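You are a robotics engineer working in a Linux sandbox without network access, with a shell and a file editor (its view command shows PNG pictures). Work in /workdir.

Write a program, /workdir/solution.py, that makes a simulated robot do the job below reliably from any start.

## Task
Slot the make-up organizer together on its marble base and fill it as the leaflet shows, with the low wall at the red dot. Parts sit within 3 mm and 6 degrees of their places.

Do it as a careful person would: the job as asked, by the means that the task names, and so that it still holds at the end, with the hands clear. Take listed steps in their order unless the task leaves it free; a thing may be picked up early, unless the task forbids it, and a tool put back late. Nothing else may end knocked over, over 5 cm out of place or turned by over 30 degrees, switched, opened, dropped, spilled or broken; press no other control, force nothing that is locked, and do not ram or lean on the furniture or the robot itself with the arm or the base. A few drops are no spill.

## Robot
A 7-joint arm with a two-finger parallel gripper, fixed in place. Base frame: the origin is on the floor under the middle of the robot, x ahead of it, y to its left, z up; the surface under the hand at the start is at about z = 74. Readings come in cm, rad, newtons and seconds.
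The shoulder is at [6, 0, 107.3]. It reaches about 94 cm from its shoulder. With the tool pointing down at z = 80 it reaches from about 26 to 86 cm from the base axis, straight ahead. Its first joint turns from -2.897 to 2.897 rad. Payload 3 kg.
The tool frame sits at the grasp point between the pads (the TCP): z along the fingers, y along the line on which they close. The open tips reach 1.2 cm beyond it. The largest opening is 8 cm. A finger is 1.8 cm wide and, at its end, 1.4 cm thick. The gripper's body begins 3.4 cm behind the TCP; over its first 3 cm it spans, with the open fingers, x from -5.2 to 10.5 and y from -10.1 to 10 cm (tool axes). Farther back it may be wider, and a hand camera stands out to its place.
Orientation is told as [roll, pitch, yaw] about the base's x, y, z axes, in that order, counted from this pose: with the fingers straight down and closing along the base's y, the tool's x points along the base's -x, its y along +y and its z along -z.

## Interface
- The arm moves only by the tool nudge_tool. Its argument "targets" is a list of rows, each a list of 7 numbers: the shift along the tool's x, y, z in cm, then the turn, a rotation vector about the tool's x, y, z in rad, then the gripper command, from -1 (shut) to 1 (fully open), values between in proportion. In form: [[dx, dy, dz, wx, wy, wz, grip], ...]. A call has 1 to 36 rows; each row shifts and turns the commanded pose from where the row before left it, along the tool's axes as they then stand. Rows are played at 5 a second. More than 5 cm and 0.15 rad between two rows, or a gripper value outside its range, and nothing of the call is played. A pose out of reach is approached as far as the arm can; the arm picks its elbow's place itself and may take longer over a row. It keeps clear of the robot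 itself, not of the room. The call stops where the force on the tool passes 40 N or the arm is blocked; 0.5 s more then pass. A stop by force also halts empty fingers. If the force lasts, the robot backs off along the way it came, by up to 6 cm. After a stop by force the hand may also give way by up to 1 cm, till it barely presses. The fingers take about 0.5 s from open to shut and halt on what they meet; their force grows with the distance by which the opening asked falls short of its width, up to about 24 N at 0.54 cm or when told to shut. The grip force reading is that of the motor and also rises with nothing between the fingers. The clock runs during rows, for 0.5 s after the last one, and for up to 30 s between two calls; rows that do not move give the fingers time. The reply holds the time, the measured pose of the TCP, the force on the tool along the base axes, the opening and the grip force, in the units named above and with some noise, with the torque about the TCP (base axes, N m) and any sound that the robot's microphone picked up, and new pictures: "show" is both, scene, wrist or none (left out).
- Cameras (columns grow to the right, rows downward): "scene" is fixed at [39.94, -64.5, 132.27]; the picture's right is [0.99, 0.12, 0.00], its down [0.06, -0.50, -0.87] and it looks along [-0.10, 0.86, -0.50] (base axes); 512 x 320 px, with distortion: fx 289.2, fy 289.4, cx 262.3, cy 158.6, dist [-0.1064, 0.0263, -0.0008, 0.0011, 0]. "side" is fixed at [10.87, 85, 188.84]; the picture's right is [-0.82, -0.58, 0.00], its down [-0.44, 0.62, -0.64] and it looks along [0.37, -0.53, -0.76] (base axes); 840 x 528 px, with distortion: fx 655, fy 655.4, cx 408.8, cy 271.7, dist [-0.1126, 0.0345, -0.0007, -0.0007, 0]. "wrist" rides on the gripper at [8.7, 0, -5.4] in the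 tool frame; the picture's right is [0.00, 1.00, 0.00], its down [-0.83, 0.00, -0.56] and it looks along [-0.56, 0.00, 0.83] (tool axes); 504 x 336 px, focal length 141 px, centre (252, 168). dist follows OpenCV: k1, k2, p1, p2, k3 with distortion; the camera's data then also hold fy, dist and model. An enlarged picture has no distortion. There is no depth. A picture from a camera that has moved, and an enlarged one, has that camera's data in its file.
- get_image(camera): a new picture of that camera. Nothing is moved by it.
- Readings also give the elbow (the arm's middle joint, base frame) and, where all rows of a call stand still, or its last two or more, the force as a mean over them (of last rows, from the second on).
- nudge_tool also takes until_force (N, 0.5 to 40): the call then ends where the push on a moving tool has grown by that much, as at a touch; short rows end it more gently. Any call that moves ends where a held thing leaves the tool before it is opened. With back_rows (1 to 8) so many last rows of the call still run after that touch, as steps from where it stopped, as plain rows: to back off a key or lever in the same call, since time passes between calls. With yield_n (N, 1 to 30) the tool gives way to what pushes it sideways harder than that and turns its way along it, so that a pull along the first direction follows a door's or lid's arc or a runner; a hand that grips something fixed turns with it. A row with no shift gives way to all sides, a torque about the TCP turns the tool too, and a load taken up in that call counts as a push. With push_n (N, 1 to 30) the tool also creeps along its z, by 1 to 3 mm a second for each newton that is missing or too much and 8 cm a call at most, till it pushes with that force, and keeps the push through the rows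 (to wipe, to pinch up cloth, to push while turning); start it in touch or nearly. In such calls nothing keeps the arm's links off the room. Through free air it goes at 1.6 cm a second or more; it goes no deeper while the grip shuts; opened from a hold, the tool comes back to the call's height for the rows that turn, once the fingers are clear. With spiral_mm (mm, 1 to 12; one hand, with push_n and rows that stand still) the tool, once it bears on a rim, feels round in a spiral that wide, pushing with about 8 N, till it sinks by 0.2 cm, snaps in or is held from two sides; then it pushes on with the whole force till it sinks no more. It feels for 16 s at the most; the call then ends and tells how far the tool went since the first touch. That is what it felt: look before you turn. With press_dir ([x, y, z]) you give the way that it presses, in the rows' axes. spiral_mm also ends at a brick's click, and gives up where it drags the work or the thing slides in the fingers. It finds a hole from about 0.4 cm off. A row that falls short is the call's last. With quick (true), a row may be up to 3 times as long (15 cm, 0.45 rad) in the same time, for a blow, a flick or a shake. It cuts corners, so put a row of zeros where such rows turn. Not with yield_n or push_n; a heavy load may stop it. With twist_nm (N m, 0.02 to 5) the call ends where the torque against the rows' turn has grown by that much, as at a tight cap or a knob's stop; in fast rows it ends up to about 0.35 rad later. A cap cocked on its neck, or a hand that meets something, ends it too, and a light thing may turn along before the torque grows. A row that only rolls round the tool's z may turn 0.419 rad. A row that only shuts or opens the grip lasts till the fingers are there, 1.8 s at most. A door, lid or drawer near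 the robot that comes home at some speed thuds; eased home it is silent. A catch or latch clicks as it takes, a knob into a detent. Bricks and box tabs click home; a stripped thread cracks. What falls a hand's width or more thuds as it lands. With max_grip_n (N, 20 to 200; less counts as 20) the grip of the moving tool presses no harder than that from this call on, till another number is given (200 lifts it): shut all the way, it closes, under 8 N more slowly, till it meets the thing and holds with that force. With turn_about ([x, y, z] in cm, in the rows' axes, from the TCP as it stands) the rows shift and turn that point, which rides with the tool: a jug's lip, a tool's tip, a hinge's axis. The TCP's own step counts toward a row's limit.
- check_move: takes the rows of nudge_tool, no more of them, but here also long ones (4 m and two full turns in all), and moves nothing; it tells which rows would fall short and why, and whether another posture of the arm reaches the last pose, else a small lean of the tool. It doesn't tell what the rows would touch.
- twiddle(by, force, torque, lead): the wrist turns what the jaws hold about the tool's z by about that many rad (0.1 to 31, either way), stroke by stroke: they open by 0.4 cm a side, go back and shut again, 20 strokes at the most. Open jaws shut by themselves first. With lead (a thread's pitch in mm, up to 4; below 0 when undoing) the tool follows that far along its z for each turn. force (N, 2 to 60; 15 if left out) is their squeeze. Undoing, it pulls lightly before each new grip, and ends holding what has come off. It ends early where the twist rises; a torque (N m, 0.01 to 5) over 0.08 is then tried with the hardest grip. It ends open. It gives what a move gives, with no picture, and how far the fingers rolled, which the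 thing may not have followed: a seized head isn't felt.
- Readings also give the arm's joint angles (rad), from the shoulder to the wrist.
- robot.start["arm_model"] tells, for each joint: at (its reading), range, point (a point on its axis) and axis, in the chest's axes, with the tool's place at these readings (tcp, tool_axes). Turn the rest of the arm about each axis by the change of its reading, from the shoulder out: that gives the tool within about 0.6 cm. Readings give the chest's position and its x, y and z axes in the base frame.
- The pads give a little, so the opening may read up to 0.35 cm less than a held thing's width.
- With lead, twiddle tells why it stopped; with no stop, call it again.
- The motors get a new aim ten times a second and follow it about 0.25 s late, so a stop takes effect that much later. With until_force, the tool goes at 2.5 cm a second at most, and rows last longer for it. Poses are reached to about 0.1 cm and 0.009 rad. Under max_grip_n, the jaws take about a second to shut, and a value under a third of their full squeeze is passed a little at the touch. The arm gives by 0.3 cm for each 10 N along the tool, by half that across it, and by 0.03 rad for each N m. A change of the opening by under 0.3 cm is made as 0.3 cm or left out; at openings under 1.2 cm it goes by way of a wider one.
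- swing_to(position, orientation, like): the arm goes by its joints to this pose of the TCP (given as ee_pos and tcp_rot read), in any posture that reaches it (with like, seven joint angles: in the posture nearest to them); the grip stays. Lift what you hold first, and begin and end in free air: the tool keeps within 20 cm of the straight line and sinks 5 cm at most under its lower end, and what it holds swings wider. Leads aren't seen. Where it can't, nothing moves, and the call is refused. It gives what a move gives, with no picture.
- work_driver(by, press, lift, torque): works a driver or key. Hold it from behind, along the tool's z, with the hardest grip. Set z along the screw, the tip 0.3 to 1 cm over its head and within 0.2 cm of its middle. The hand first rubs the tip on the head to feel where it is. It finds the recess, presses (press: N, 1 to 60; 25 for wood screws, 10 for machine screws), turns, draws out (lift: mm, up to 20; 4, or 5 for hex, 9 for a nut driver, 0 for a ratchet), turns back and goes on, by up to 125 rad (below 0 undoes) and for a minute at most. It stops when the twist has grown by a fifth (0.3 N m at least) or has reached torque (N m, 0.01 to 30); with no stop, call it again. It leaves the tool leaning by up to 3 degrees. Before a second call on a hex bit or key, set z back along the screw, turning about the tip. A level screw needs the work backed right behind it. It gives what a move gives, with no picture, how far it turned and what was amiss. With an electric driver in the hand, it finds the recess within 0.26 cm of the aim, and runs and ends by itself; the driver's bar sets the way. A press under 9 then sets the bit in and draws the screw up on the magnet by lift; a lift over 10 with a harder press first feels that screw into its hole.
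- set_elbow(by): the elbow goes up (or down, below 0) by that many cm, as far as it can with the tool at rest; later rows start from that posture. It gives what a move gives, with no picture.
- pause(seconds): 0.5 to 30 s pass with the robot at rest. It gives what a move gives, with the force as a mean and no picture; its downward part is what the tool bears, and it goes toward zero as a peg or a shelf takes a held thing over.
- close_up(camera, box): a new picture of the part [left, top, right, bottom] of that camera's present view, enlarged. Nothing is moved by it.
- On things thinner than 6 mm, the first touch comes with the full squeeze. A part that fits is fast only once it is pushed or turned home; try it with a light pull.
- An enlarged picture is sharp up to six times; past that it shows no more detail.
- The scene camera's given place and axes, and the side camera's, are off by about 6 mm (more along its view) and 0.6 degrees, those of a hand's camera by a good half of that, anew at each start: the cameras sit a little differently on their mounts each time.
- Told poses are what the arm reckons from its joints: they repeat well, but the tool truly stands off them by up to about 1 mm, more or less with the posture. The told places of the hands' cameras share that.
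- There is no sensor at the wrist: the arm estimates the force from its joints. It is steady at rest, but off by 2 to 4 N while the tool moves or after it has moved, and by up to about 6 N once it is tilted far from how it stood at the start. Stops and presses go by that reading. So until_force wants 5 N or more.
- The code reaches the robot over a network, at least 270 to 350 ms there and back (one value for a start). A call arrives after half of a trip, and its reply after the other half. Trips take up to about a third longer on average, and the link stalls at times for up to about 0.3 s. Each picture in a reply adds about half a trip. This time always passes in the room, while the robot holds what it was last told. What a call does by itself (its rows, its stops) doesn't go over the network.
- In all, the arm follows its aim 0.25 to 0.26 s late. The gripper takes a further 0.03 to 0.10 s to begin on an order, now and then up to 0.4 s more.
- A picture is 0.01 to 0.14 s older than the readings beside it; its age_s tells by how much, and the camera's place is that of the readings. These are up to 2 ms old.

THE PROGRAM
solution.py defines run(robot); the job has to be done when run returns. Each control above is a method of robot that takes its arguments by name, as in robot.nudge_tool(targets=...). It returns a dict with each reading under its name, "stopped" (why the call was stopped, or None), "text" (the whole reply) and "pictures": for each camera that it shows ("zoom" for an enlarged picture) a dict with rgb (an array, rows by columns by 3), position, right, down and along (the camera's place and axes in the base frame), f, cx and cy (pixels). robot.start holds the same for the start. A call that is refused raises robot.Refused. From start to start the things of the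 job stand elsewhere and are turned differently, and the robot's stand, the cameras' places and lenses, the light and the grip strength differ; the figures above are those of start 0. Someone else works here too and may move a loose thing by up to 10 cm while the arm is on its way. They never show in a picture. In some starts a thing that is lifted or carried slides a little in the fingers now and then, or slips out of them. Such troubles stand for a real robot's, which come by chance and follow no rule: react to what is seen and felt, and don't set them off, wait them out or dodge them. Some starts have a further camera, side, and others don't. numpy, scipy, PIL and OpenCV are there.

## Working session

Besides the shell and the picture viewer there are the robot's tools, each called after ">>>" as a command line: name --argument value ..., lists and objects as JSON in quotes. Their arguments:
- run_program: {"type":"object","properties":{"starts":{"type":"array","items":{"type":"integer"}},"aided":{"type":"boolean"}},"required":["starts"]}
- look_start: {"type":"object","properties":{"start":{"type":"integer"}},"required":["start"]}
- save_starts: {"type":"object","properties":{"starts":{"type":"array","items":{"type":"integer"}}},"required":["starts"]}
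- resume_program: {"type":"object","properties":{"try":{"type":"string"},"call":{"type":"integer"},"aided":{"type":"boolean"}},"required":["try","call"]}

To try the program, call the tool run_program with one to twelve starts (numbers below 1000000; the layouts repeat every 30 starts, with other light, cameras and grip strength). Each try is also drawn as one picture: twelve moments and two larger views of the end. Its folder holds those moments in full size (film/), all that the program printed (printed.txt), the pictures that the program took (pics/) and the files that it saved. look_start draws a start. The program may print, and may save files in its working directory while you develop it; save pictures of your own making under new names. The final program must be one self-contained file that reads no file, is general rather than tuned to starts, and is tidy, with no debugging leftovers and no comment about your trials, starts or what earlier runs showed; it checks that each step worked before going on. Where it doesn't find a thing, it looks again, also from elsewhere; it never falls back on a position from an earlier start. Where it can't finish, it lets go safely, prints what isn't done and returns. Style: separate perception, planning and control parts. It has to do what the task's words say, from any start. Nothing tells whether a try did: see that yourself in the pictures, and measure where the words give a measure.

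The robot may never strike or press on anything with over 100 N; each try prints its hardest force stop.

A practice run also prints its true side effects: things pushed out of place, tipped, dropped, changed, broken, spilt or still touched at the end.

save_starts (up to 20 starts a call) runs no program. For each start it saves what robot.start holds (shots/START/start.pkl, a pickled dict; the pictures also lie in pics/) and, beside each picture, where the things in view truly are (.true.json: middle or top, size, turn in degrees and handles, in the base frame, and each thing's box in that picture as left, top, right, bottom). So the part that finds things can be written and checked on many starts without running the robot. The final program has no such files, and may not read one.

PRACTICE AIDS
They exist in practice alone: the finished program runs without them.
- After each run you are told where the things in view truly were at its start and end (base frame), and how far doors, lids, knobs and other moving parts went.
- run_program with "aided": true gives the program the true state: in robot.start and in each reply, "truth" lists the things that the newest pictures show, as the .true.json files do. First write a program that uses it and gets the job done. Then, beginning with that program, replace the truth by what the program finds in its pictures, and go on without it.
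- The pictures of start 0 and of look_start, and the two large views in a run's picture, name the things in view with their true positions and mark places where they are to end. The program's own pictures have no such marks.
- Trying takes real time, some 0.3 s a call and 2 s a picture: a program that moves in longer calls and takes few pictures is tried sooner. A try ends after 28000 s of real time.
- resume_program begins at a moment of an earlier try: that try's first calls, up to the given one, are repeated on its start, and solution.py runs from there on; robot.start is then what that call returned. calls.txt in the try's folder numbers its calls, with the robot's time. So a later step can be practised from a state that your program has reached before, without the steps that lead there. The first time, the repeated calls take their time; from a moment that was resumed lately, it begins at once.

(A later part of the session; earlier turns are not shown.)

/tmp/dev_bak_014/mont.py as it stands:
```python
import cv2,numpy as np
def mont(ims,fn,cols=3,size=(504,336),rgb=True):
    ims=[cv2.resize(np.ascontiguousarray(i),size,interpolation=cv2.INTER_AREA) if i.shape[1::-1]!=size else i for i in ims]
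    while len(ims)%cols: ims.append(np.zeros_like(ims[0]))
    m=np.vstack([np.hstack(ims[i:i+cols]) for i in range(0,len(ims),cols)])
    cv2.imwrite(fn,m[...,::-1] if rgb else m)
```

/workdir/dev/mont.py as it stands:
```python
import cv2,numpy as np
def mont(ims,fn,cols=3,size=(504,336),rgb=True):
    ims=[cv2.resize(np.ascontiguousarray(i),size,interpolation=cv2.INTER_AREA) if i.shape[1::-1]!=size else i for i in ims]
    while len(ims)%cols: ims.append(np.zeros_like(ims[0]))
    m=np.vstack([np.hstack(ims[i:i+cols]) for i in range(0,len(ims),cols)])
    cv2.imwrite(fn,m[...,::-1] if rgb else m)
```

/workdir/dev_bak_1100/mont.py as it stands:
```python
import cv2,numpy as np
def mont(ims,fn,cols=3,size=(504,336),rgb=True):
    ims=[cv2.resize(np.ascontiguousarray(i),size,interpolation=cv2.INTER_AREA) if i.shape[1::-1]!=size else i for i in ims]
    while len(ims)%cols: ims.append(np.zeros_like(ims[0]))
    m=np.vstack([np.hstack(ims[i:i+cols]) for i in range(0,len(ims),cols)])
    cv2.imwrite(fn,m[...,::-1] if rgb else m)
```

View /workdir/pics/a.png

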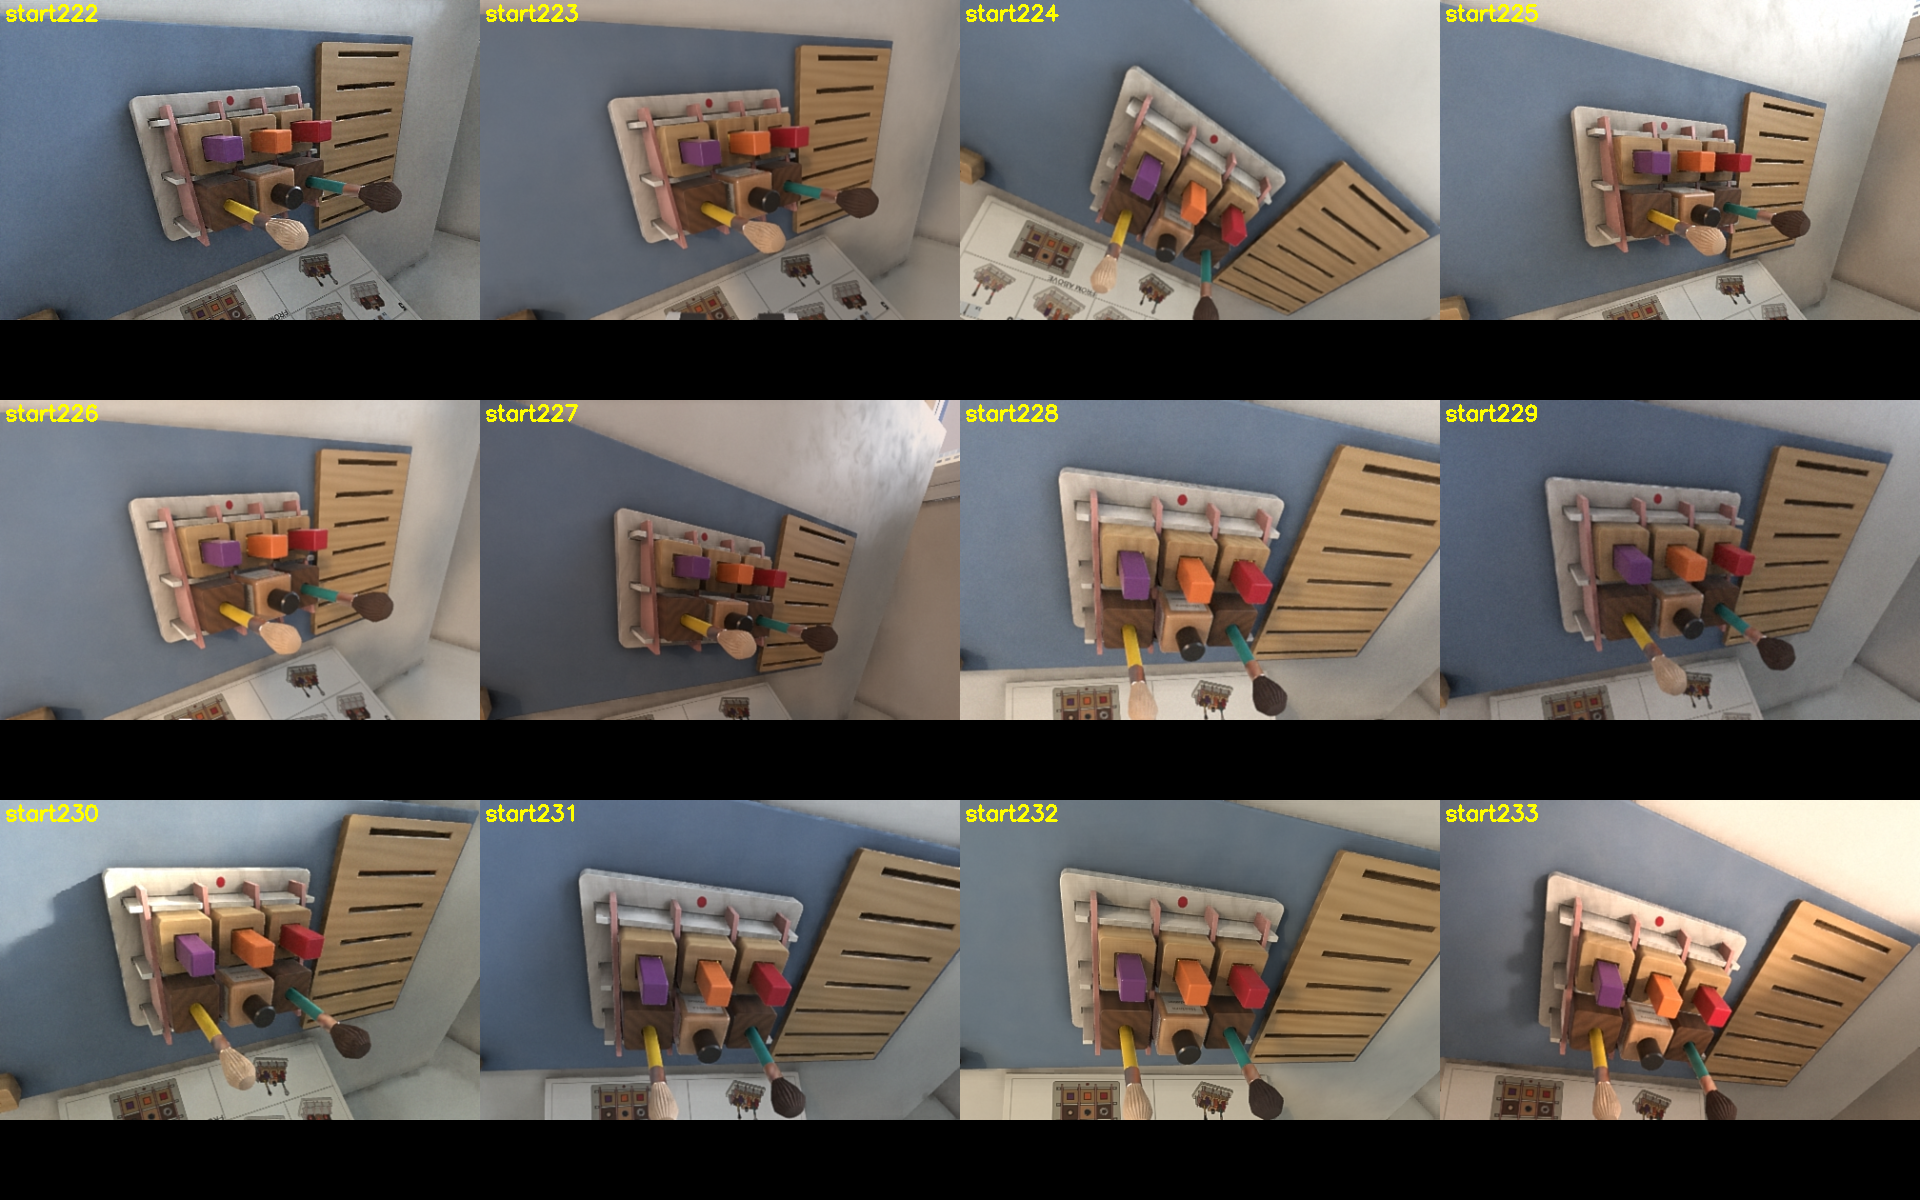

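```bash
cd /workdir; grep -n "" runs/023_start226/log.txt | awk -F: '$2+0>=1000 && $2+0<=1340' | cut -c1-230 | head -120
```

```text
190:1004   held firm 21.6 [0.083 0.024 0.034 0.006] slid 22.1 [0.116 0.023 0.017 0.   ]
191:1006   assembly 0.63 [ 0.007  0.003  0.064  0.003  0.002 -0.001]
192:1006   host c0.97 e0.72 [ 0.007 -0.045  0.077  0.002  0.002 -0.002]
193:1011     down [-0.01  -0.03   2.598] [-0.5  0.8  0. ]
194:1013     down [-0.07  -0.05   0.338] [ 1.8 -0.7 -1.1]
195:1015     down [-0.04  -0.06   0.068] [ 1.3 -1.2  0.4]
196:1017     down [-0.01  -0.05   0.018] [ 0.9 -1.   3.8]
197:1020     down [ 0.03  -0.04   0.018] [ 0.4 -0.7  8.6]
198:1022   short 0.02 drop 0.0
199:1025   done c1.00 e0.80 [-0.002 -0.037  0.087 -0.001  0.006 -0.003]
200:1028 == purple lipstick to seat  from [ 85.1   -32.018  78.681] to [65.933  0.491 82.655] pad [0.838 0.    2.783] tilts 53 53 cost 3.4 2.6
201:1034   pre c0.88 e0.90 [ 0.065  0.016 -0.068  0.006  0.007  0.046]
202:1040   grip 1.95 26.9 [ 2.7  3.1 -1.8] 0
203:1052   held firm 5.4 [ 0.025  0.043 -0.031  0.001] slid 9.9 [0.228 0.041 0.249 0.11 ]
204:1058   held firm 6.5 [ 0.022  0.005 -0.021 -0.005] slid 5.7 [-0.395  0.005 -0.609 -0.22 ]
205:1060   assembly 0.61 [ 0.11   0.001  0.041 -0.     0.004 -0.005]
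206:1060   host c0.61 e0.95 [ 0.062  0.09   0.063 -0.     0.004  0.001]
207:1065 stopped stopped in row 4: the force on the tool changed by as much as was asked; the commanded pose now lies on the row's line, as far along as the tool got [0.5 1.1 2.1]
208:1067     down [0.01 0.02 3.  ] [0.3 0.5 3.9]
209:1067   short 2.60 drop 0.0
210:1073   held firm 8.0 [ 0.019 -0.031 -0.018  0.002] slid 7.8 [-0.543 -0.015  0.491  0.017]
211:1075   assembly 0.61 [ 0.073  0.009  0.063 -0.001  0.003 -0.003]
212:1075   host c0.90 e0.80 [ 0.043  0.089  0.074 -0.001  0.003  0.001]
213:1080 stopped stopped in row 4: the force on the tool changed by as much as was asked; the commanded pose now lies on the row's line, as far along as the tool got [0.7 1.  2.5]
214:1081     down [ 0.03  -0.01   3.015] [ 0.5 -2.2  1.3]
215:1081   short 2.62 drop 0.0
216:1088   held firm 6.5 [ 0.024 -0.021  0.025 -0.002] slid 12.1 [-0.06  -0.011  0.115  0.008]
217:1090   assembly 0.62 [ 0.065  0.027  0.054 -0.001  0.003 -0.002]
218:1090   host c0.89 e0.83 [ 0.041  0.098  0.063 -0.001  0.003  0.   ]
219:1094 stopped stopped in row 4: the force on the tool changed by as much as was asked; the commanded pose now lies on the row's line, as far along as the tool got [-1.1  2.2  1.7]
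220:1095     down [0.03  0.    2.915] [-2.   0.3  2.1]
221:1095   short 2.58 drop 0.0
222:1102   held firm 10.9 [-0.04   0.009 -0.063 -0.009] slid 7.6 [-0.269  0.003 -0.521 -0.163]
223:1105   assembly 0.61 [ 0.07   0.016  0.066 -0.001  0.003 -0.004]
224:1105   host c0.84 e0.84 [ 0.039  0.082  0.074 -0.001  0.003 -0.002]
225:1110 stopped stopped in row 4: the force on the tool changed by as much as was asked; the commanded pose now lies on the row's line, as far along as the tool got [0.5 2.5 3.6]
226:1111     down [-0.02   0.02   2.897] [-0.9 -0.8  3.4]
227:1111   short 2.57 drop 0.0
228:1117   held firm 7.3 [ 0.031  0.017  0.005 -0.003] slid 5.0 [-0.009  0.019 -0.054 -0.027]
229:1119   assembly 0.62 [ 0.09   0.024  0.065 -0.001  0.003 -0.003]
230:1119   host c0.88 e0.85 [ 0.058  0.097  0.074 -0.001  0.003 -0.003]
231:1124 stopped stopped in row 4: the force on the tool changed by as much as was asked; the commanded pose now lies on the row's line, as far along as the tool got [2.3 2.3 1.3]
232:1125     down [0.01  0.    2.903] [ 1.6 -1.6  1.4]
233:1125   short 2.64 drop 0.0
234:1132   held firm 5.3 [ 0.022  0.007 -0.032 -0.001] slid 5.4 [-0.042  0.012 -0.075 -0.022]
235:1135   assembly 0.63 [ 0.101  0.017  0.056 -0.001  0.003 -0.003]
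236:1135   host c0.99 e0.80 [ 0.073  0.093  0.068 -0.001  0.003  0.001]
237:1139 stopped stopped in row 4: the force on the tool changed by as much as was asked; the commanded pose now lies on the row's line, as far along as the tool got [-0.1  2.5  1.7]
238:1141     down [ 0.02  -0.03   2.979] [-1.5  2.2  2.2]
239:1141   short 2.60 drop 0.0
240:1147   held firm 5.1 [ 0.021 -0.015 -0.004 -0.001] slid 3.9 [-1.007 -0.062  0.37  -0.064]
241:1149   assembly 0.60 [ 0.085 -0.     0.036 -0.     0.003 -0.004]
242:1149   host c0.98 e0.78 [ 0.055  0.08   0.044 -0.001  0.003  0.   ]
243:1153 stopped stopped in row 4: the force on the tool changed by as much as was asked; the commanded pose now lies on the row's line, as far along as the tool got [0.5 2.1 2.3]
244:1154     down [ 0.02  -0.04   3.039] [ 0.4 -0.1  1. ]
245:1154   short 2.64 drop 0.0
246:1163   held firm 5.7 [ 0.018  0.018 -0.026 -0.   ] slid 6.2 [-0.364  0.019 -0.393 -0.155]
247:1165   assembly 0.63 [ 0.085 -0.009  0.068 -0.     0.003 -0.006]
248:1165   host c0.92 e0.79 [ 0.055  0.076  0.073 -0.001  0.003  0.004]
249:1170 stopped stopped in row 4: the force on the tool changed by as much as was asked; the commanded pose now lies on the row's line, as far along as the tool got [-0.4  0.9  1.4]
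250:1172     down [0.    0.01  2.955] [-1.3 -2.   0.6]
251:1172   short 2.56 drop 0.0
252:1177   held firm 4.7 [ 0.005 -0.011 -0.001 -0.001] slid 7.5 [-0.285 -0.009 -0.238 -0.109]
253:1179   assembly 0.64 [ 0.08   0.033  0.053  0.     0.003 -0.001]
254:1179   host c0.93 e0.94 [ 0.058  0.113  0.054 -0.     0.003  0.   ]
255:1184 stopped stopped in row 4: the force on the tool changed by as much as was asked; the commanded pose now lies on the row's line, as far along as the tool got [0.5 1.9 1.8]
256:1186     down [-0.03  -0.04   3.035] [-1.3  1.5  3. ]
257:1186   short 2.64 drop 0.0
258:1193   held firm 5.4 [ 0.005  0.002 -0.011 -0.   ] slid 9.7 [0.053 0.002 0.049 0.024]
259:1196   assembly 0.64 [ 0.095  0.015  0.063 -0.001  0.003 -0.003]
260:1196   host c0.99 e0.84 [ 0.073  0.087  0.072 -0.001  0.003  0.001]
261:1201 stopped stopped in row 4: the force on the tool changed by as much as was asked; the commanded pose now lies on the row's line, as far along as the tool got [ 1.6  1.9 -0.2]
262:1203     down [0.03  0.    3.008] [ 0.7  1.8 -1. ]
263:1203   short 2.61 drop 0.0
264:1208   held firm 11.4 [-0.028 -0.006 -0.013 -0.009] slid 4.0 [-0.543 -0.082  0.354 -0.033]
265:1210   assembly 0.64 [ 0.08   0.047  0.073 -0.001  0.003 -0.002]
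266:1210   host c0.97 e0.79 [ 0.07   0.103  0.089 -0.001  0.003  0.002]
267:1214 stopped stopped in row 4: the force on the tool changed by as much as was asked; the commanded pose now lies on the row's line, as far along as the tool got [0.5 2.  2.2]
268:1215     down [ 0.03  -0.01   3.028] [-0.7 -0.2  2.5]
269:1215   short 2.63 drop 0.0
270:1220   held firm 9.6 [-0.029  0.009  0.004 -0.003] slid 5.3 [ 0.107 -0.003  0.132  0.054]
271:1222   assembly 0.60 [ 0.085  0.01   0.068 -0.001  0.003 -0.002]
272:1222   host c0.92 e0.83 [ 0.077  0.068  0.086 -0.001  0.003 -0.   ]
273:1227 stopped stopped in row 4: the force on the tool changed by as much as was asked; the commanded pose now lies on the row's line, as far along as the tool got [0.1 0.8 1.3]
274:1228     down [0.02  0.02  2.927] [0.7 1.7 0.5]
275:1228   short 2.56 drop 0.0
276:1233   held firm 5.8 [ 0.002 -0.035 -0.006 -0.007] slid 5.3 [-0.058 -0.035 -0.039 -0.026]
277:1234   assembly 0.63 [ 0.067  0.018  0.042 -0.001  0.003 -0.001]
278:1235   host c0.99 e0.88 [ 0.12   0.095  0.06  -0.001  0.003 -0.006]
279:1240 stopped stopped in row 4: the force on the tool changed by as much as was asked; the commanded pose now lies on the row's line, as far along as the tool got [-0.7  1.7 -0.6]
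280:1242     down [-0.05   0.08   3.026] [-2.6  2.   1.2]
281:1242   short 2.64 drop 0.0
282:1248   held firm 6.3 [ 0.005  0.036 -0.008 -0.001] slid 7.0 [-0.49   0.036 -0.646 -0.244]
283:1251   assembly 0.63 [ 0.106  0.031  0.052 -0.     0.003 -0.001]
284:1252   host c0.98 e0.81 [ 0.168  0.109  0.066 -0.001  0.003 -0.006]
285:1257 stopped stopped in row 4: the force on the tool changed by as much as was asked; the commanded pose now lies on the row's line, as far along as the tool got [2.4 0.4 1.4]
286:1258     down [-0.03   0.08   3.028] [-0.8 -0.5  2.1]
287:1258   short 2.63 drop 0.0
288:1259 TROUBLE the purple lipstick doesn't go in
289:1267   held firm 9.1 [-0.058 -0.016 -0.062  0.001] slid 10.8 [-0.419  0.051 -0.245 -0.106]
290:1274     down [0.01  0.    0.377] [-0.8 -1.1  1.8]
291:1275     down [ 0.02  -0.03   0.257] [0.  0.4 8.8]
292:1276   short 0.26 drop 0.0
293:1279   done c0.75 e0.45 [ 0.151  0.077  0.027  0.045 -0.016  0.006]
294:1287   review purple lipstick c0.89 e0.75 [ 0.658 -0.379  0.047 -0.053 -0.02   1.536]
295:1288   swing None [ 0.207  0.004 -0.207 -0.001 -0.004  0.     0.007]
296:1294   review dark holder c0.92 e0.68 [ 0.189  0.025 -0.071  0.017 -0.001 -0.002]
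297:1294   review dark holder c0.96 e0.70 [ 0.129 -0.041 -0.108  0.014 -0.003  0.011]
298:1294   review bottle c0.79 e0.68 [ 0.136  0.108  0.012 -0.005 -0.003 -0.005]
299:1295   review pale holder c0.94 e0.65 [ 0.146  0.015 -0.007 -0.007 -0.034  0.004]
300:1295   review red lipstick c0.93 e0.86 [ 0.151  0.021 -0.031  0.013 -0.003 -0.002]
301:1295   review orange lipstick c0.96 e0.81 [ 0.201 -0.076  0.002  0.005 -0.007 -0.016]
302:1295 == purple lipstick to seat  from [ 50.341 -19.896  77.669] to [65.933  0.491 82.655] pad [0.  0.  2.9] tilts 0 0 cost 0.0 0.1
303:1299   pre c0.99 e0.90 [-0.004 -0.084 -0.058  0.006  0.001  0.02 ]
304:1303   grip 1.95 27.1 [ 3.2  0.9 -0.4] 0
305:1315   held firm 21.2 [ 0.007 -0.035 -0.094  0.   ] slid 21.6 [ 0.078 -0.036 -0.119  0.01 ]
306:1316   assembly 0.66 [ 0.178 -0.022  0.022  0.     0.002 -0.005]
307:1317   host c0.89 e0.86 [ 0.132  0.065  0.032 -0.     0.001  0.004]
308:1322     down [0.01  0.01  2.637] [-0.5  1.   1.2]
309:1327     down [0.03  0.04  0.347] [1.2 0.9 0.1]
```

```bash
cd /workdir; grep -n "" runs/023_start233/log.txt | awk -F: '$2+0>=700 && $2+0<=790' | cut -c1-230 | head -60
```

```text
102: 700   grip 4.78 23.4 [-1.4  1.   0.7] 0
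103: 717   held firm 40.3 [ 0.108  0.009 -0.051  0.   ] slid 40.4 [ 0.115  0.009 -0.054  0.   ]
104: 720   assembly 0.68 [ 0.278 -0.103  0.063 -0.001  0.001 -0.002]
105: 726     down [-0.02  -0.01   5.414] [ 0.5 -0.3  0.8]
106: 731     down [0.04  0.02  0.434] [-0.6  0.3 -0.9]
107: 734     down [0.03  0.03  0.104] [-0.1  0.3 -0.9]
108: 736     down [ 0.05   0.04  -0.056] [-0.1  0.1  1.6]
109: 740     down [ 0.06   0.04  -0.066] [-1.4 -0.8  6. ]
110: 741   short -0.07 drop 0.0
111: 745   done c0.92 e0.89 [ 0.067  0.038 -0.008 -0.004  0.007  0.002]
112: 745 == dark holder to seat  from [76.405 12.834 78.396] to [66.436 15.508 80.154] pad [0.039 0.    3.197] tilts 7 8 cost 0.0 0.4
113: 750   pre c0.84 e0.92 [-0.042 -0.085  0.002 -0.001  0.001  0.004]
114: 754   grip 4.79 23.0 [-1.1  0.8 -0.9] 0
115: 770   held firm 44.7 [0.029 0.021 0.036 0.003] slid 44.9 [0.031 0.021 0.036 0.003]
116: 773   assembly 0.70 [ 0.234 -0.1    0.015 -0.001  0.001  0.002]
117: 781     down [0.04  0.01  5.716] [-0.7 -1.1  5.7]
118: 782   short 5.72 drop 0.0
119: 789   held firm 46.0 [ 0.007  0.002 -0.015  0.003] slid 46.1 [ 0.008  0.001 -0.015  0.003]
```

```bash
cd /workdir; ls runs/023_start226 | grep -v pkl | sed -n '1,400p' | tr '\n' ' ' | fold -w 200 | tail -12; cat dev/mv.py
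```

```text
calls.txt film film.png log.txt pics printed.txt solution.py v000_room.jpg v001_room.jpg v002_room.jpg v003_room.jpg v004_pre.jpg v005_held.jpg v006_hover.jpg v007_hover.jpg v008_done.jpg v009_pre.jpg
 v010_held.jpg v011_hover.jpg v012_hover.jpg v013_done.jpg v014_pre.jpg v015_held.jpg v016_hover.jpg v017_hover.jpg v018_done.jpg v019_pre.jpg v020_held.jpg v021_hover.jpg v022_hover.jpg v023_done.jpg
 v024_pre.jpg v025_held.jpg v026_hover.jpg v027_hover.jpg v028_done.jpg v029_pre.jpg v030_held.jpg v031_hover.jpg v032_hover.jpg v033_done.jpg v034_pre.jpg v035_held.jpg v036_hover.jpg v037_hover.jpg 
v038_done.jpg v039_pre.jpg v040_held.jpg v041_hover.jpg v042_hover.jpg v043_done.jpg v044_pre.jpg v045_held.jpg v046_hover.jpg v047_hover.jpg v048_done.jpg v049_pre.jpg v050_held.jpg v051_hover.jpg v0
52_hover.jpg v053_done.jpg v054_pre.jpg v055_held.jpg v056_hover.jpg v057_hover.jpg v058_done.jpg v059_pre.jpg v060_held.jpg v061_hover.jpg v062_hover.jpg v063_done.jpg v064_pre.jpg v065_held.jpg v066
_hover.jpg v067_hover.jpg v068_done.jpg v069_pre.jpg v070_held.jpg v071_hover.jpg v072_hover.jpg v073_done.jpg v074_pre.jpg v075_held.jpg v076_hover.jpg v077_hover.jpg v078_done.jpg v079_pre.jpg v080_
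held.jpg v081_held.jpg v082_hover.jpg v083_hover.jpg v084_held.jpg v085_hover.jpg v086_hover.jpg v087_held.jpg v088_hover.jpg v089_hover.jpg v090_held.jpg v091_hover.jpg v092_hover.jpg v093_held.jpg v
094_hover.jpg v095_hover.jpg v096_held.jpg v097_hover.jpg v098_hover.jpg v099_held.jpg v100_hover.jpg v101_hover.jpg v102_held.jpg v103_hover.jpg v104_hover.jpg v105_held.jpg v106_hover.jpg v107_hover
.jpg v108_held.jpg v109_hover.jpg v110_hover.jpg v111_held.jpg v112_hover.jpg v113_hover.jpg v114_held.jpg v115_hover.jpg v116_hover.jpg v117_held.jpg v118_hover.jpg v119_hover.jpg v120_held.jpg v121_
hover.jpg v122_hover.jpg v123_held.jpg v124_done.jpg v125_examine.jpg v126_examine.jpg v127_examine.jpg v128_examine.jpg v129_examine.jpg v130_examine.jpg v131_pre.jpg v132_held.jpg v133_hover.jpg v13
4_hover.jpg v135_done.jpg v136_pre.jpg v137_held.jpg v138_hover.jpg v139_hover.jpg v140_done.jpg v141_pre.jpg v142_held.jpg v143_hover.jpg v144_hover.jpg v145_done.jpg v146_examine.jpg v147_examine.jp
g v148_examine.jpg v149_examine.jpg v150_examine.jpg v151_examine.jpg import sys,glob,cv2
sys.path.insert(0,'/workdir/dev')
from mont import mont
d=sorted(glob.glob(f'/workdir/runs/{sys.argv[1]}*'))[-1]; F=sorted(glob.glob(d+'/v*.jpg'))
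sel=[]
for a in sys.argv[2:]:
    if '-' in a: i,j=map(int,a.split('-')); sel+=F[i:j+1]
    elif a.isdigit(): sel.append(F[int(a)])
    else: sel+=[f for f in F if a in f.split('/')[-1]]
sel=sel[:16]; n=len(sel)
mont([cv2.imread(f) for f in sel],'/workdir/pics/a.png',cols=2 if n<5 else 3 if n<10 else 4,size=(504,336) if n<10 else (378,252),rgb=False)
```

```bash
cd /workdir; grep -n "" runs/023_start233/log.txt | awk -F: '$2+0>=780 && $2+0<=890' | cut -c1-230 | head -60
```

```text
117: 781     down [0.04  0.01  5.716] [-0.7 -1.1  5.7]
118: 782   short 5.72 drop 0.0
119: 789   held firm 46.0 [ 0.007  0.002 -0.015  0.003] slid 46.1 [ 0.008  0.001 -0.015  0.003]
120: 792   assembly 0.70 [ 0.253 -0.107  0.04  -0.001  0.     0.002]
121: 800     down [0.1   0.03  5.765] [-0.5 -0.6  5.4]
122: 801   short 5.76 drop 0.0
123: 809   held firm 47.0 [ 0.027 -0.026  0.002  0.001] slid 47.0 [ 0.029 -0.027  0.001  0.001]
124: 811   assembly 0.70 [ 0.243 -0.093  0.02  -0.001  0.     0.002]
125: 817     down [ 0.    -0.03   5.445] [-0.3  0.  -0.4]
126: 820 stopped stopped in row 8: the force on the tool changed by as much as was asked; the commanded pose now lies on the row's line, as far along as the tool got [-2.1  1.9 -1.2]
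127: 821     down [ 0.06  -0.05   4.325] [-0.8  0.6  0.5]
128: 821   short 3.93 drop 0.0
129: 833   held firm 48.0 [-0.062  0.033 -0.029 -0.007] slid 48.0 [-0.067  0.034 -0.027 -0.008]
130: 835   assembly 0.73 [ 0.208 -0.104  0.027 -0.002  0.002  0.001]
131: 842     down [ 0.05  -0.02   5.753] [-0.9 -0.9  6.5]
132: 844   short 5.75 drop 0.0
133: 851   held firm 46.6 [-0.02  -0.034  0.022 -0.001] slid 46.7 [-0.02  -0.035  0.02  -0.001]
134: 853   assembly 0.72 [ 0.204 -0.076  0.017 -0.002  0.002  0.001]
135: 861     down [0.11 0.01 5.75] [-1.1  0.5  6.2]
136: 863   short 5.75 drop 0.0
137: 872   held firm 47.1 [ 0.005 -0.002 -0.002  0.   ] slid 47.1 [ 0.006 -0.003 -0.003  0.   ]
138: 874   assembly 0.71 [ 0.215 -0.086  0.013 -0.002  0.002  0.001]
139: 881     down [0.03  0.08  5.415] [0.5 0.5 0.5]
```

```bash
cd /workdir; export OMP_NUM_THREADS=1; python3 dev/mv.py 023_start226 79-84 123-124 131; cat dev/p80_work.py
```

```text
# ======================================================================================
# Control: picking parts up and putting them in
# ======================================================================================

class Fitter:
    """Carries out moves, checking each stage by sight and by feel."""

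    # Where one try after another is made to get a part in: along it and across it.
    PROBES = np.array([0 * X, 0 * X, X, -X, Y, -Y, 2 * X, -2 * X, X + Y, -X - Y, X - Y, Y - X,
                       2 * Y, -2 * Y]) * [0.2, 0.17, 0]

    def __init__(self, scout):
        self.scout, self.hand, self.planner = scout, scout.hand, scout.planner
        self.scene = scout.scene
        self.width, self.origin = None, None  # of the held part, and where it was taken

    @property
    def grasp(self):
        return Grasp(inverse(self.hand.in_hand), self.hand.opening, held=True)

    def check_hold(self):
        if self.hand.held and self.hand.opening < min(self.width - 0.34, 0.6 * self.width):
            part, self.hand.held = self.hand.held, None
            self.scout.lose(part)
            self.scout.last_seen.append(self.origin)
            raise Trouble(f"the {part.kind.name} slipped out of the fingers")

    def confirm(self, part):
        """Looks at a part from just above it. Returns the small shift that it shows."""
        scene, kind = self.scene, part.kind
        wide = self.hand.picture(part.pose[:3, 3] + box_corners([-20, -20, -4], [20, 20, 6]))
        for other in scene.loose():
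            if not other.vouched and seems_gone(other, wide, scene.obstacles(other)):
                SHOW('moved', [wide], [(other.kind.shape, other.pose)])  #DEV
                other.vouched = True
                self.scout.examine(other.pose[:3, 3], 12)
                raise Trouble(f"the {other.kind.name} seems to have been moved")
        view = self.hand.picture(part.boxes.grown(0.5).corners())
        sigmas = ([0.04, 0.15, 0.03, 0.03, 0.002, 0.005] if kind.flat else
                  [0.15, 0.15, 0.15, 0.01, 0.01, 0.03])
        sighting = refit(kind, part.pose, [view], scene.obstacles(part), sigmas)
        LOG('  pre c%.2f e%.2f' % (sighting.colour, sighting.edges), twist_between(part.pose, sighting.pose)); SHOW('pre', [view], [(kind.shape, sighting.pose)])  #DEV
        shift, angle = gap_between(part.pose, sighting.pose)
        if sighting.edges < 0.3 or shift > 0.6 or angle > 0.2:
            raise Trouble(f"the {kind.name} isn't as it was")
        change, part.pose = sighting.pose @ inverse(part.pose), sighting.pose
        return change

    def pick(self, move):
        hand, part, grasp, dock = self.hand, move.part, move.grasp, move.take
        hand.open_to(dock.opening)
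        self.scout.go_to(dock.bare, dock.posture)
        aim, way_back = self.confirm(part) @ dock.tool, hand.tool
        if hand.glide(aim, 1.0, until_force=10) and hand.settle(aim):
            deeper = -self.feel(aim[:3, 2], 0, 0.7) if grasp.edgewise else 0
            hand.open_to(0)
            hand.rest()
            LOG('  grip', hand.opening, hand.reply['gripper_force'], hand.force, deeper)  #DEV
            aligned = hand.tool @ pose(-Z * deeper) @ inverse(grasp.tool)
            askew = gap_between(aligned, nearest_turn(part.kind, part.pose, aligned))[1]
            widest = grasp.width / math.cos(askew) + 1.8 * math.tan(askew) + 0.3
            if grasp.width - 0.38 < hand.opening < widest:
                self.width, self.origin, part.step = grasp.width, part.pose[:3, 3], None
                turned = part.kind.flat or hand.opening < grasp.width + 0.3
                hand.hold(part, aligned if turned else part.pose)
                self.lift(dock.goal.lift)
                return
            hand.open_to(dock.opening)
        hand.glide(way_back, 1.0)
        raise Trouble(f"the {part.kind.name} could not be gripped")

    def lift(self, height):
        free = self.hand.shift(Z * height, 0.5, until_force=22)
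        self.check_hold()
        if not free:
            raise Trouble(f"the {self.hand.held.kind.name} sticks")

    def measure_hold(self):
        """Measures how the part sits between the fingers. Returns the wrist camera's view."""
        hand, part = self.hand, self.hand.held
        hand.rest()
        self.check_hold()
        for _ in range(3):
            expected = part.pose
            near = hand.picture(part.boxes.grown(0.8).corners(), 288)
            far = hand.room_picture(part.boxes.grown(3).corners())
            hand.hold(part, fit_held(part.kind, expected, hand.tool, near, far,
                                     self.scene.obstacles(part)))
            DUMP('held', kind=part.kind.name, T=expected, tool=hand.tool, views=[near, far], cover=vars(self.scene.obstacles(part)), fit=part.pose, truth=hand.robot.get_image(camera='wrist').get('truth') if 'truth' in hand.reply else None); SHOW('held', [far], [(part.kind.shape, part.pose)])  #DEV
            shift, angle = gap_between(expected, part.pose)
            if shift < 0.3 and angle < 0.06:
                break
        return near

    def measure_seat(self, step, view):
        """The seat as it shows in the same pictures as the part that hangs over it."""
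        scene, held, seat = self.scene, self.hand.held, self.scene.seat(step)
        load = held.boxes
        views = [view, self.hand.picture(
            np.r_[step.kind.shape.boxes.at(seat).grown(2).corners(), load.corners()])]
        assembly = scene.assembly()
        cover = sum((part.boxes for part in scene.loose() if part is not held), load.grown(0.05))
        base, share = best_fit(assembly, [scene.base], views,
                               expectation([0.2, 0.2, 0.05, 0.002, 0.002, 0.01]),
                               [0.3, 0.15, 0.08, 0.05], cover)
        LOG('  assembly %.2f' % share, twist_between(scene.base, base)); SHOW('hover', views, [(step.kind.shape, self.hand.held.pose), (assembly, base)])  #DEV
        change = base @ inverse(scene.base) if share > 0.25 else np.eye(4)
        if step.host:
            host = scene.seated(step.host)
            sighting = refit(host.kind, change @ host.pose, views,
                             load + scene.obstacles(host, held),
                             [0.12, 0.12, 0.03, 0.003, 0.003, 0.02])
            LOG('  host c%.2f e%.2f' % (sighting.colour, sighting.edges), twist_between(host.pose, sighting.pose))  #DEV
            if sighting.edges > 0.3:
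                change = sighting.pose @ inverse(host.pose)
        return change @ seat

    def feel(self, way, distance, beyond):
        """Goes a distance along a way, and a little beyond if nothing is met there.

        Returns how far short of that distance the hand came to rest.
        """
        hand = self.hand
        hand.rest()
        bias, end = hand.force, hand.tool[:3, 3] + distance * way
        stops = [distance - 0.8] * int(distance > 2) + [0.35, 0.1]
        for stop in stops + (list(np.arange(-0.1, -beyond - 0.11, -0.2)) if beyond else [0]):
            short = (end - hand.tool[:3, 3]) @ way
            if short < stop + 0.05:
                continue
            free = hand.shift(way * (short - stop), 0.25, until_force=8)
            hand.rest()
            self.check_hold()
            push, short = (bias - hand.force) @ way, (end - hand.tool[:3, 3]) @ way
            LOG('    down', hand.tool[:3, 3] - end, hand.force - bias)  #DEV
            if push > 4:
                hand.shift(-way * round(push / 40, 1))
                break
            if not free:
                return max(short - 0.4, stop)
        return short

    def lower(self, target, beyond):
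        """Lowers the held part to a pose. Returns how far above it the part came to rest."""
        return self.feel(-Z, (self.hand.held.pose - target)[2, 3], beyond)

    def put(self, goals, step=None):
        """Brings the held part down to one of the goals over which it hangs, and lets go."""
        hand, part = self.hand, self.hand.held
        for probe in self.PROBES:
            view = self.measure_hold()
            if step:
                seat = nearest_turn(part.kind, self.measure_seat(step, view), self.hand.held.pose)
                goals = self.planner.seat_goals(step, seat)
            dock = self.planner.release(part, self.grasp, goals)
            if dock is None:
                raise Trouble(f"the {part.kind.name} has shifted too far in the fingers")
            goal = dock.goal
            along = unit(np.cross(goal.pose[:3, 1], Z))
            entry = shifted(dock.laden, np.c_[along, np.cross(Z, along), Z] @ (probe - 0.8 * Z))
            if not (hand.glide(shifted(entry, 0.5 * Z), 1.0, until_force=10)
                    and hand.settle(entry)):
                raise Trouble(f"the {part.kind.name} met something")
            short = self.lower(shifted(goal.pose, Z * goal.drop), 0 if goal.drop else 0.9)
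            LOG('  short %.2f drop %.1f' % (short, goal.drop))  #DEV
            if short < (0.3 if part.kind.flat or goal.drop > 1 else 0.9):
                self.let_go(dock)
                return
            self.lift(dock.laden[2, 3] - hand.tool[2, 3])
        raise Trouble(f"the {part.kind.name} doesn't go in")

    def let_go(self, dock):
        part, self.hand.held = self.hand.held, None
        part.pose = dock.goal.pose
        self.hand.open_to(dock.opening)
        self.hand.shift(dock.bare[:3, 3] - dock.tool[:3, 3], 0.8, until_force=15)
        self.hand.rest()

    def check_result(self, part, step):
        """Looks from where the hand has withdrawn to, and from all sides if there is doubt."""
        view = self.hand.picture(part.boxes.grown(0.5).corners())
        along = 0.04 if part.kind.flat else 0.12
        sighting = refit(part.kind, part.pose, [view], self.scene.obstacles(part),
                         [along, 0.12, 0.12, 0.03, 0.01, 0.02])
        LOG('  done c%.2f e%.2f' % (sighting.colour, sighting.edges), twist_between(part.pose, sighting.pose)); SHOW('done', [view], [(part.kind.shape, sighting.pose)])  #DEV
        part.pose, part.handy = sighting.pose, tilt_of(sighting.pose) < 0.1
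        fine = not step or self.scene.in_place(part.kind, part.pose, step)
        if step:
            self.scene.record(part, step)
        if not (fine and sighting.convincing and sighting.edges > 0.6):
            self.scout.examine(part.pose[:3, 3], 9)

    def carry(self, dock):
        try:
            self.scout.go_to(dock.laden, dock.posture)
        finally:
            self.check_hold()

    def push(self, push):
        hand, part = self.hand, push.part
        LOG('== ' + part.kind.name, 'push from', part.pose[:3, 3], 'to', push.result[:3, 3], 'tool', push.start[:3, 3], push.end[:3, 3], 'cost %.1f' % push.cost)  #DEV
        hand.open_to(self.planner.PUSH_OPENING)
        self.scout.go_to(shifted(push.start, 7 * Z), push.posture)
        self.confirm(part)
        if hand.glide(push.start, 1.0, until_force=8):
            hand.glide(push.end, 0.4, until_force=14)
            hand.shift(unit(push.start[:3, 3] - push.end[:3, 3]))
            part.pose = push.result
        hand.shift(7 * Z, 1.0, until_force=12)
        part.troubles += 1
        self.scene.take_stock(self.scout.steps)
        self.scout.examine(part.pose[:3, 3], 12)

    def perform(self, move):
        LOG('== ' + move.part.kind.name, 'to seat' if move.step else 'aside', 'rough' if move.take.goal.actual is not None else '', 'from', move.part.pose[:3, 3], 'to', move.leave.goal.pose[:3, 3], 'pad', move.grasp.tool[:3, 3], 'tilts %.0f %.0f' % tuple(180 - math.degrees(tilt_of(d.tool)) for d in (move.take, move.leave)), 'cost %.1f %.1f' % (move.take.cost, move.leave.cost))  #DEV
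        self.pick(move)
        if move.step:
            self.carry(move.leave)
            self.put([move.leave.goal], move.step)
            self.check_result(move.part, move.step)
        else:
            self.unload()

    def unload(self):
        """Frees the hand, by putting what it holds on a free spot."""
        part = self.hand.held
        docks = (self.planner.release(part, self.grasp, self.planner.rest_goals(part, standing),
                                      part.kind.symmetries) for standing in (True, False))
        dock = next(filter(None, docks), None)
        if dock is None:
            self.abandon()
            return
        self.carry(dock)
        self.put([dock.goal])
        self.check_result(part, None)

    def abandon(self):
        """Sets the held part down on a free spot just as it hangs, and lets it settle."""
        part = self.hand.held
        dock = self.planner.release(part, self.grasp, self.planner.hanging_goals(part))
        if dock is None:
            raise Trouble(f"there is no place to leave the {part.kind.name}")
        self.carry(dock)
        self.lower(dock.goal.pose, 0.9)
        self.let_go(dock)
        self.scout.lose(part)


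# ======================================================================================
# The job
# ======================================================================================

TABLE = 74.0
MOST_TROUBLES = 8  # at one step
MOST_MOVES = 70


class Job:
    def __init__(self, robot):
        self.hand, self.scene, self.steps = Hand(robot), Scene(TABLE), leaflet_steps()
        self.planner = Planner(self.hand.arm, self.scene)
        self.scout = Scout(self.hand, self.planner, self.steps)
        self.fitter = Fitter(self.scout)

    def undone(self):
        return [step for step in self.steps if not self.scene.seated(step)]

    def inspect(self):
        """Checks from all sides that what has gone into the organizer is still in place."""
        self.scout.examine(self.scene.base[:3, 3] + 4 * Z, 12)

    def advance(self, step):
        """Makes one move towards a step."""
        if self.hand.held:
            self.fitter.unload()
            self.inspect()
        if self.scout.last_seen or step.kind in self.scout.missing():
            self.scout.search()
        if self.undone()[0] is not step:
            return
        move = self.planner.next_move(*self.steps[self.steps.index(step):])
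        if move is None:
            SCENE('noway', self)  #DEV
            for part in self.scene.loose():
                if part.kind is step.kind and part in self.scene.parts:
                    self.scout.examine(part.pose[:3, 3], 12)
            raise Trouble(f"there is no way to bring the {step.kind.name} to its place")
        try:
            (self.fitter.push if isinstance(move, Push) else self.fitter.perform)(move)
        except Trouble:
            move.part.troubles += 1
            if not self.hand.held and not self.scout.last_seen:
                self.scout.examine(move.part.pose[:3, 3])
            raise

    def assemble(self):
        self.scout.survey()
        if self.scout.missing():
            self.scout.search()
        troubles = dict.fromkeys(self.steps, 0)
        for _ in range(MOST_MOVES):
            if not self.undone():
                self.inspect()
                if not self.undone():
                    return
            step = self.undone()[0]
            try:
                self.advance(step)
            except Trouble as trouble:
                LOG('TROUBLE', trouble); print('%.0f' % self.hand.reply['clock'], trouble)  #DEV
                troubles[step] += 1
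                if troubles[step] >= MOST_TROUBLES or sum(troubles.values()) >= 3 * MOST_TROUBLES:
                    raise

    def finish(self):
        """Lets go of anything that is still held, and takes the hand clear of the work."""
        hand = self.hand
        for put_down in (self.fitter.unload, self.fitter.abandon):
            if hand.held:
                with contextlib.suppress(Trouble):
                    put_down()
        if hand.held:
            hand.shift(-30 * Z, 0.5, until_force=8)
            hand.open_to(min(hand.opening + 2, 8))
        hand.shift(6 * Z, until_force=10)


def run(robot):
    job = Job(robot)
    try:
        job.assemble()
    except Trouble as trouble:
        print(f"Stopped: {trouble}.")
    job.finish()
    undone = [step.kind.name for step in job.undone()]
    print("Not done: " + ", ".join(undone) if undone else "The organizer is assembled and filled.")
```

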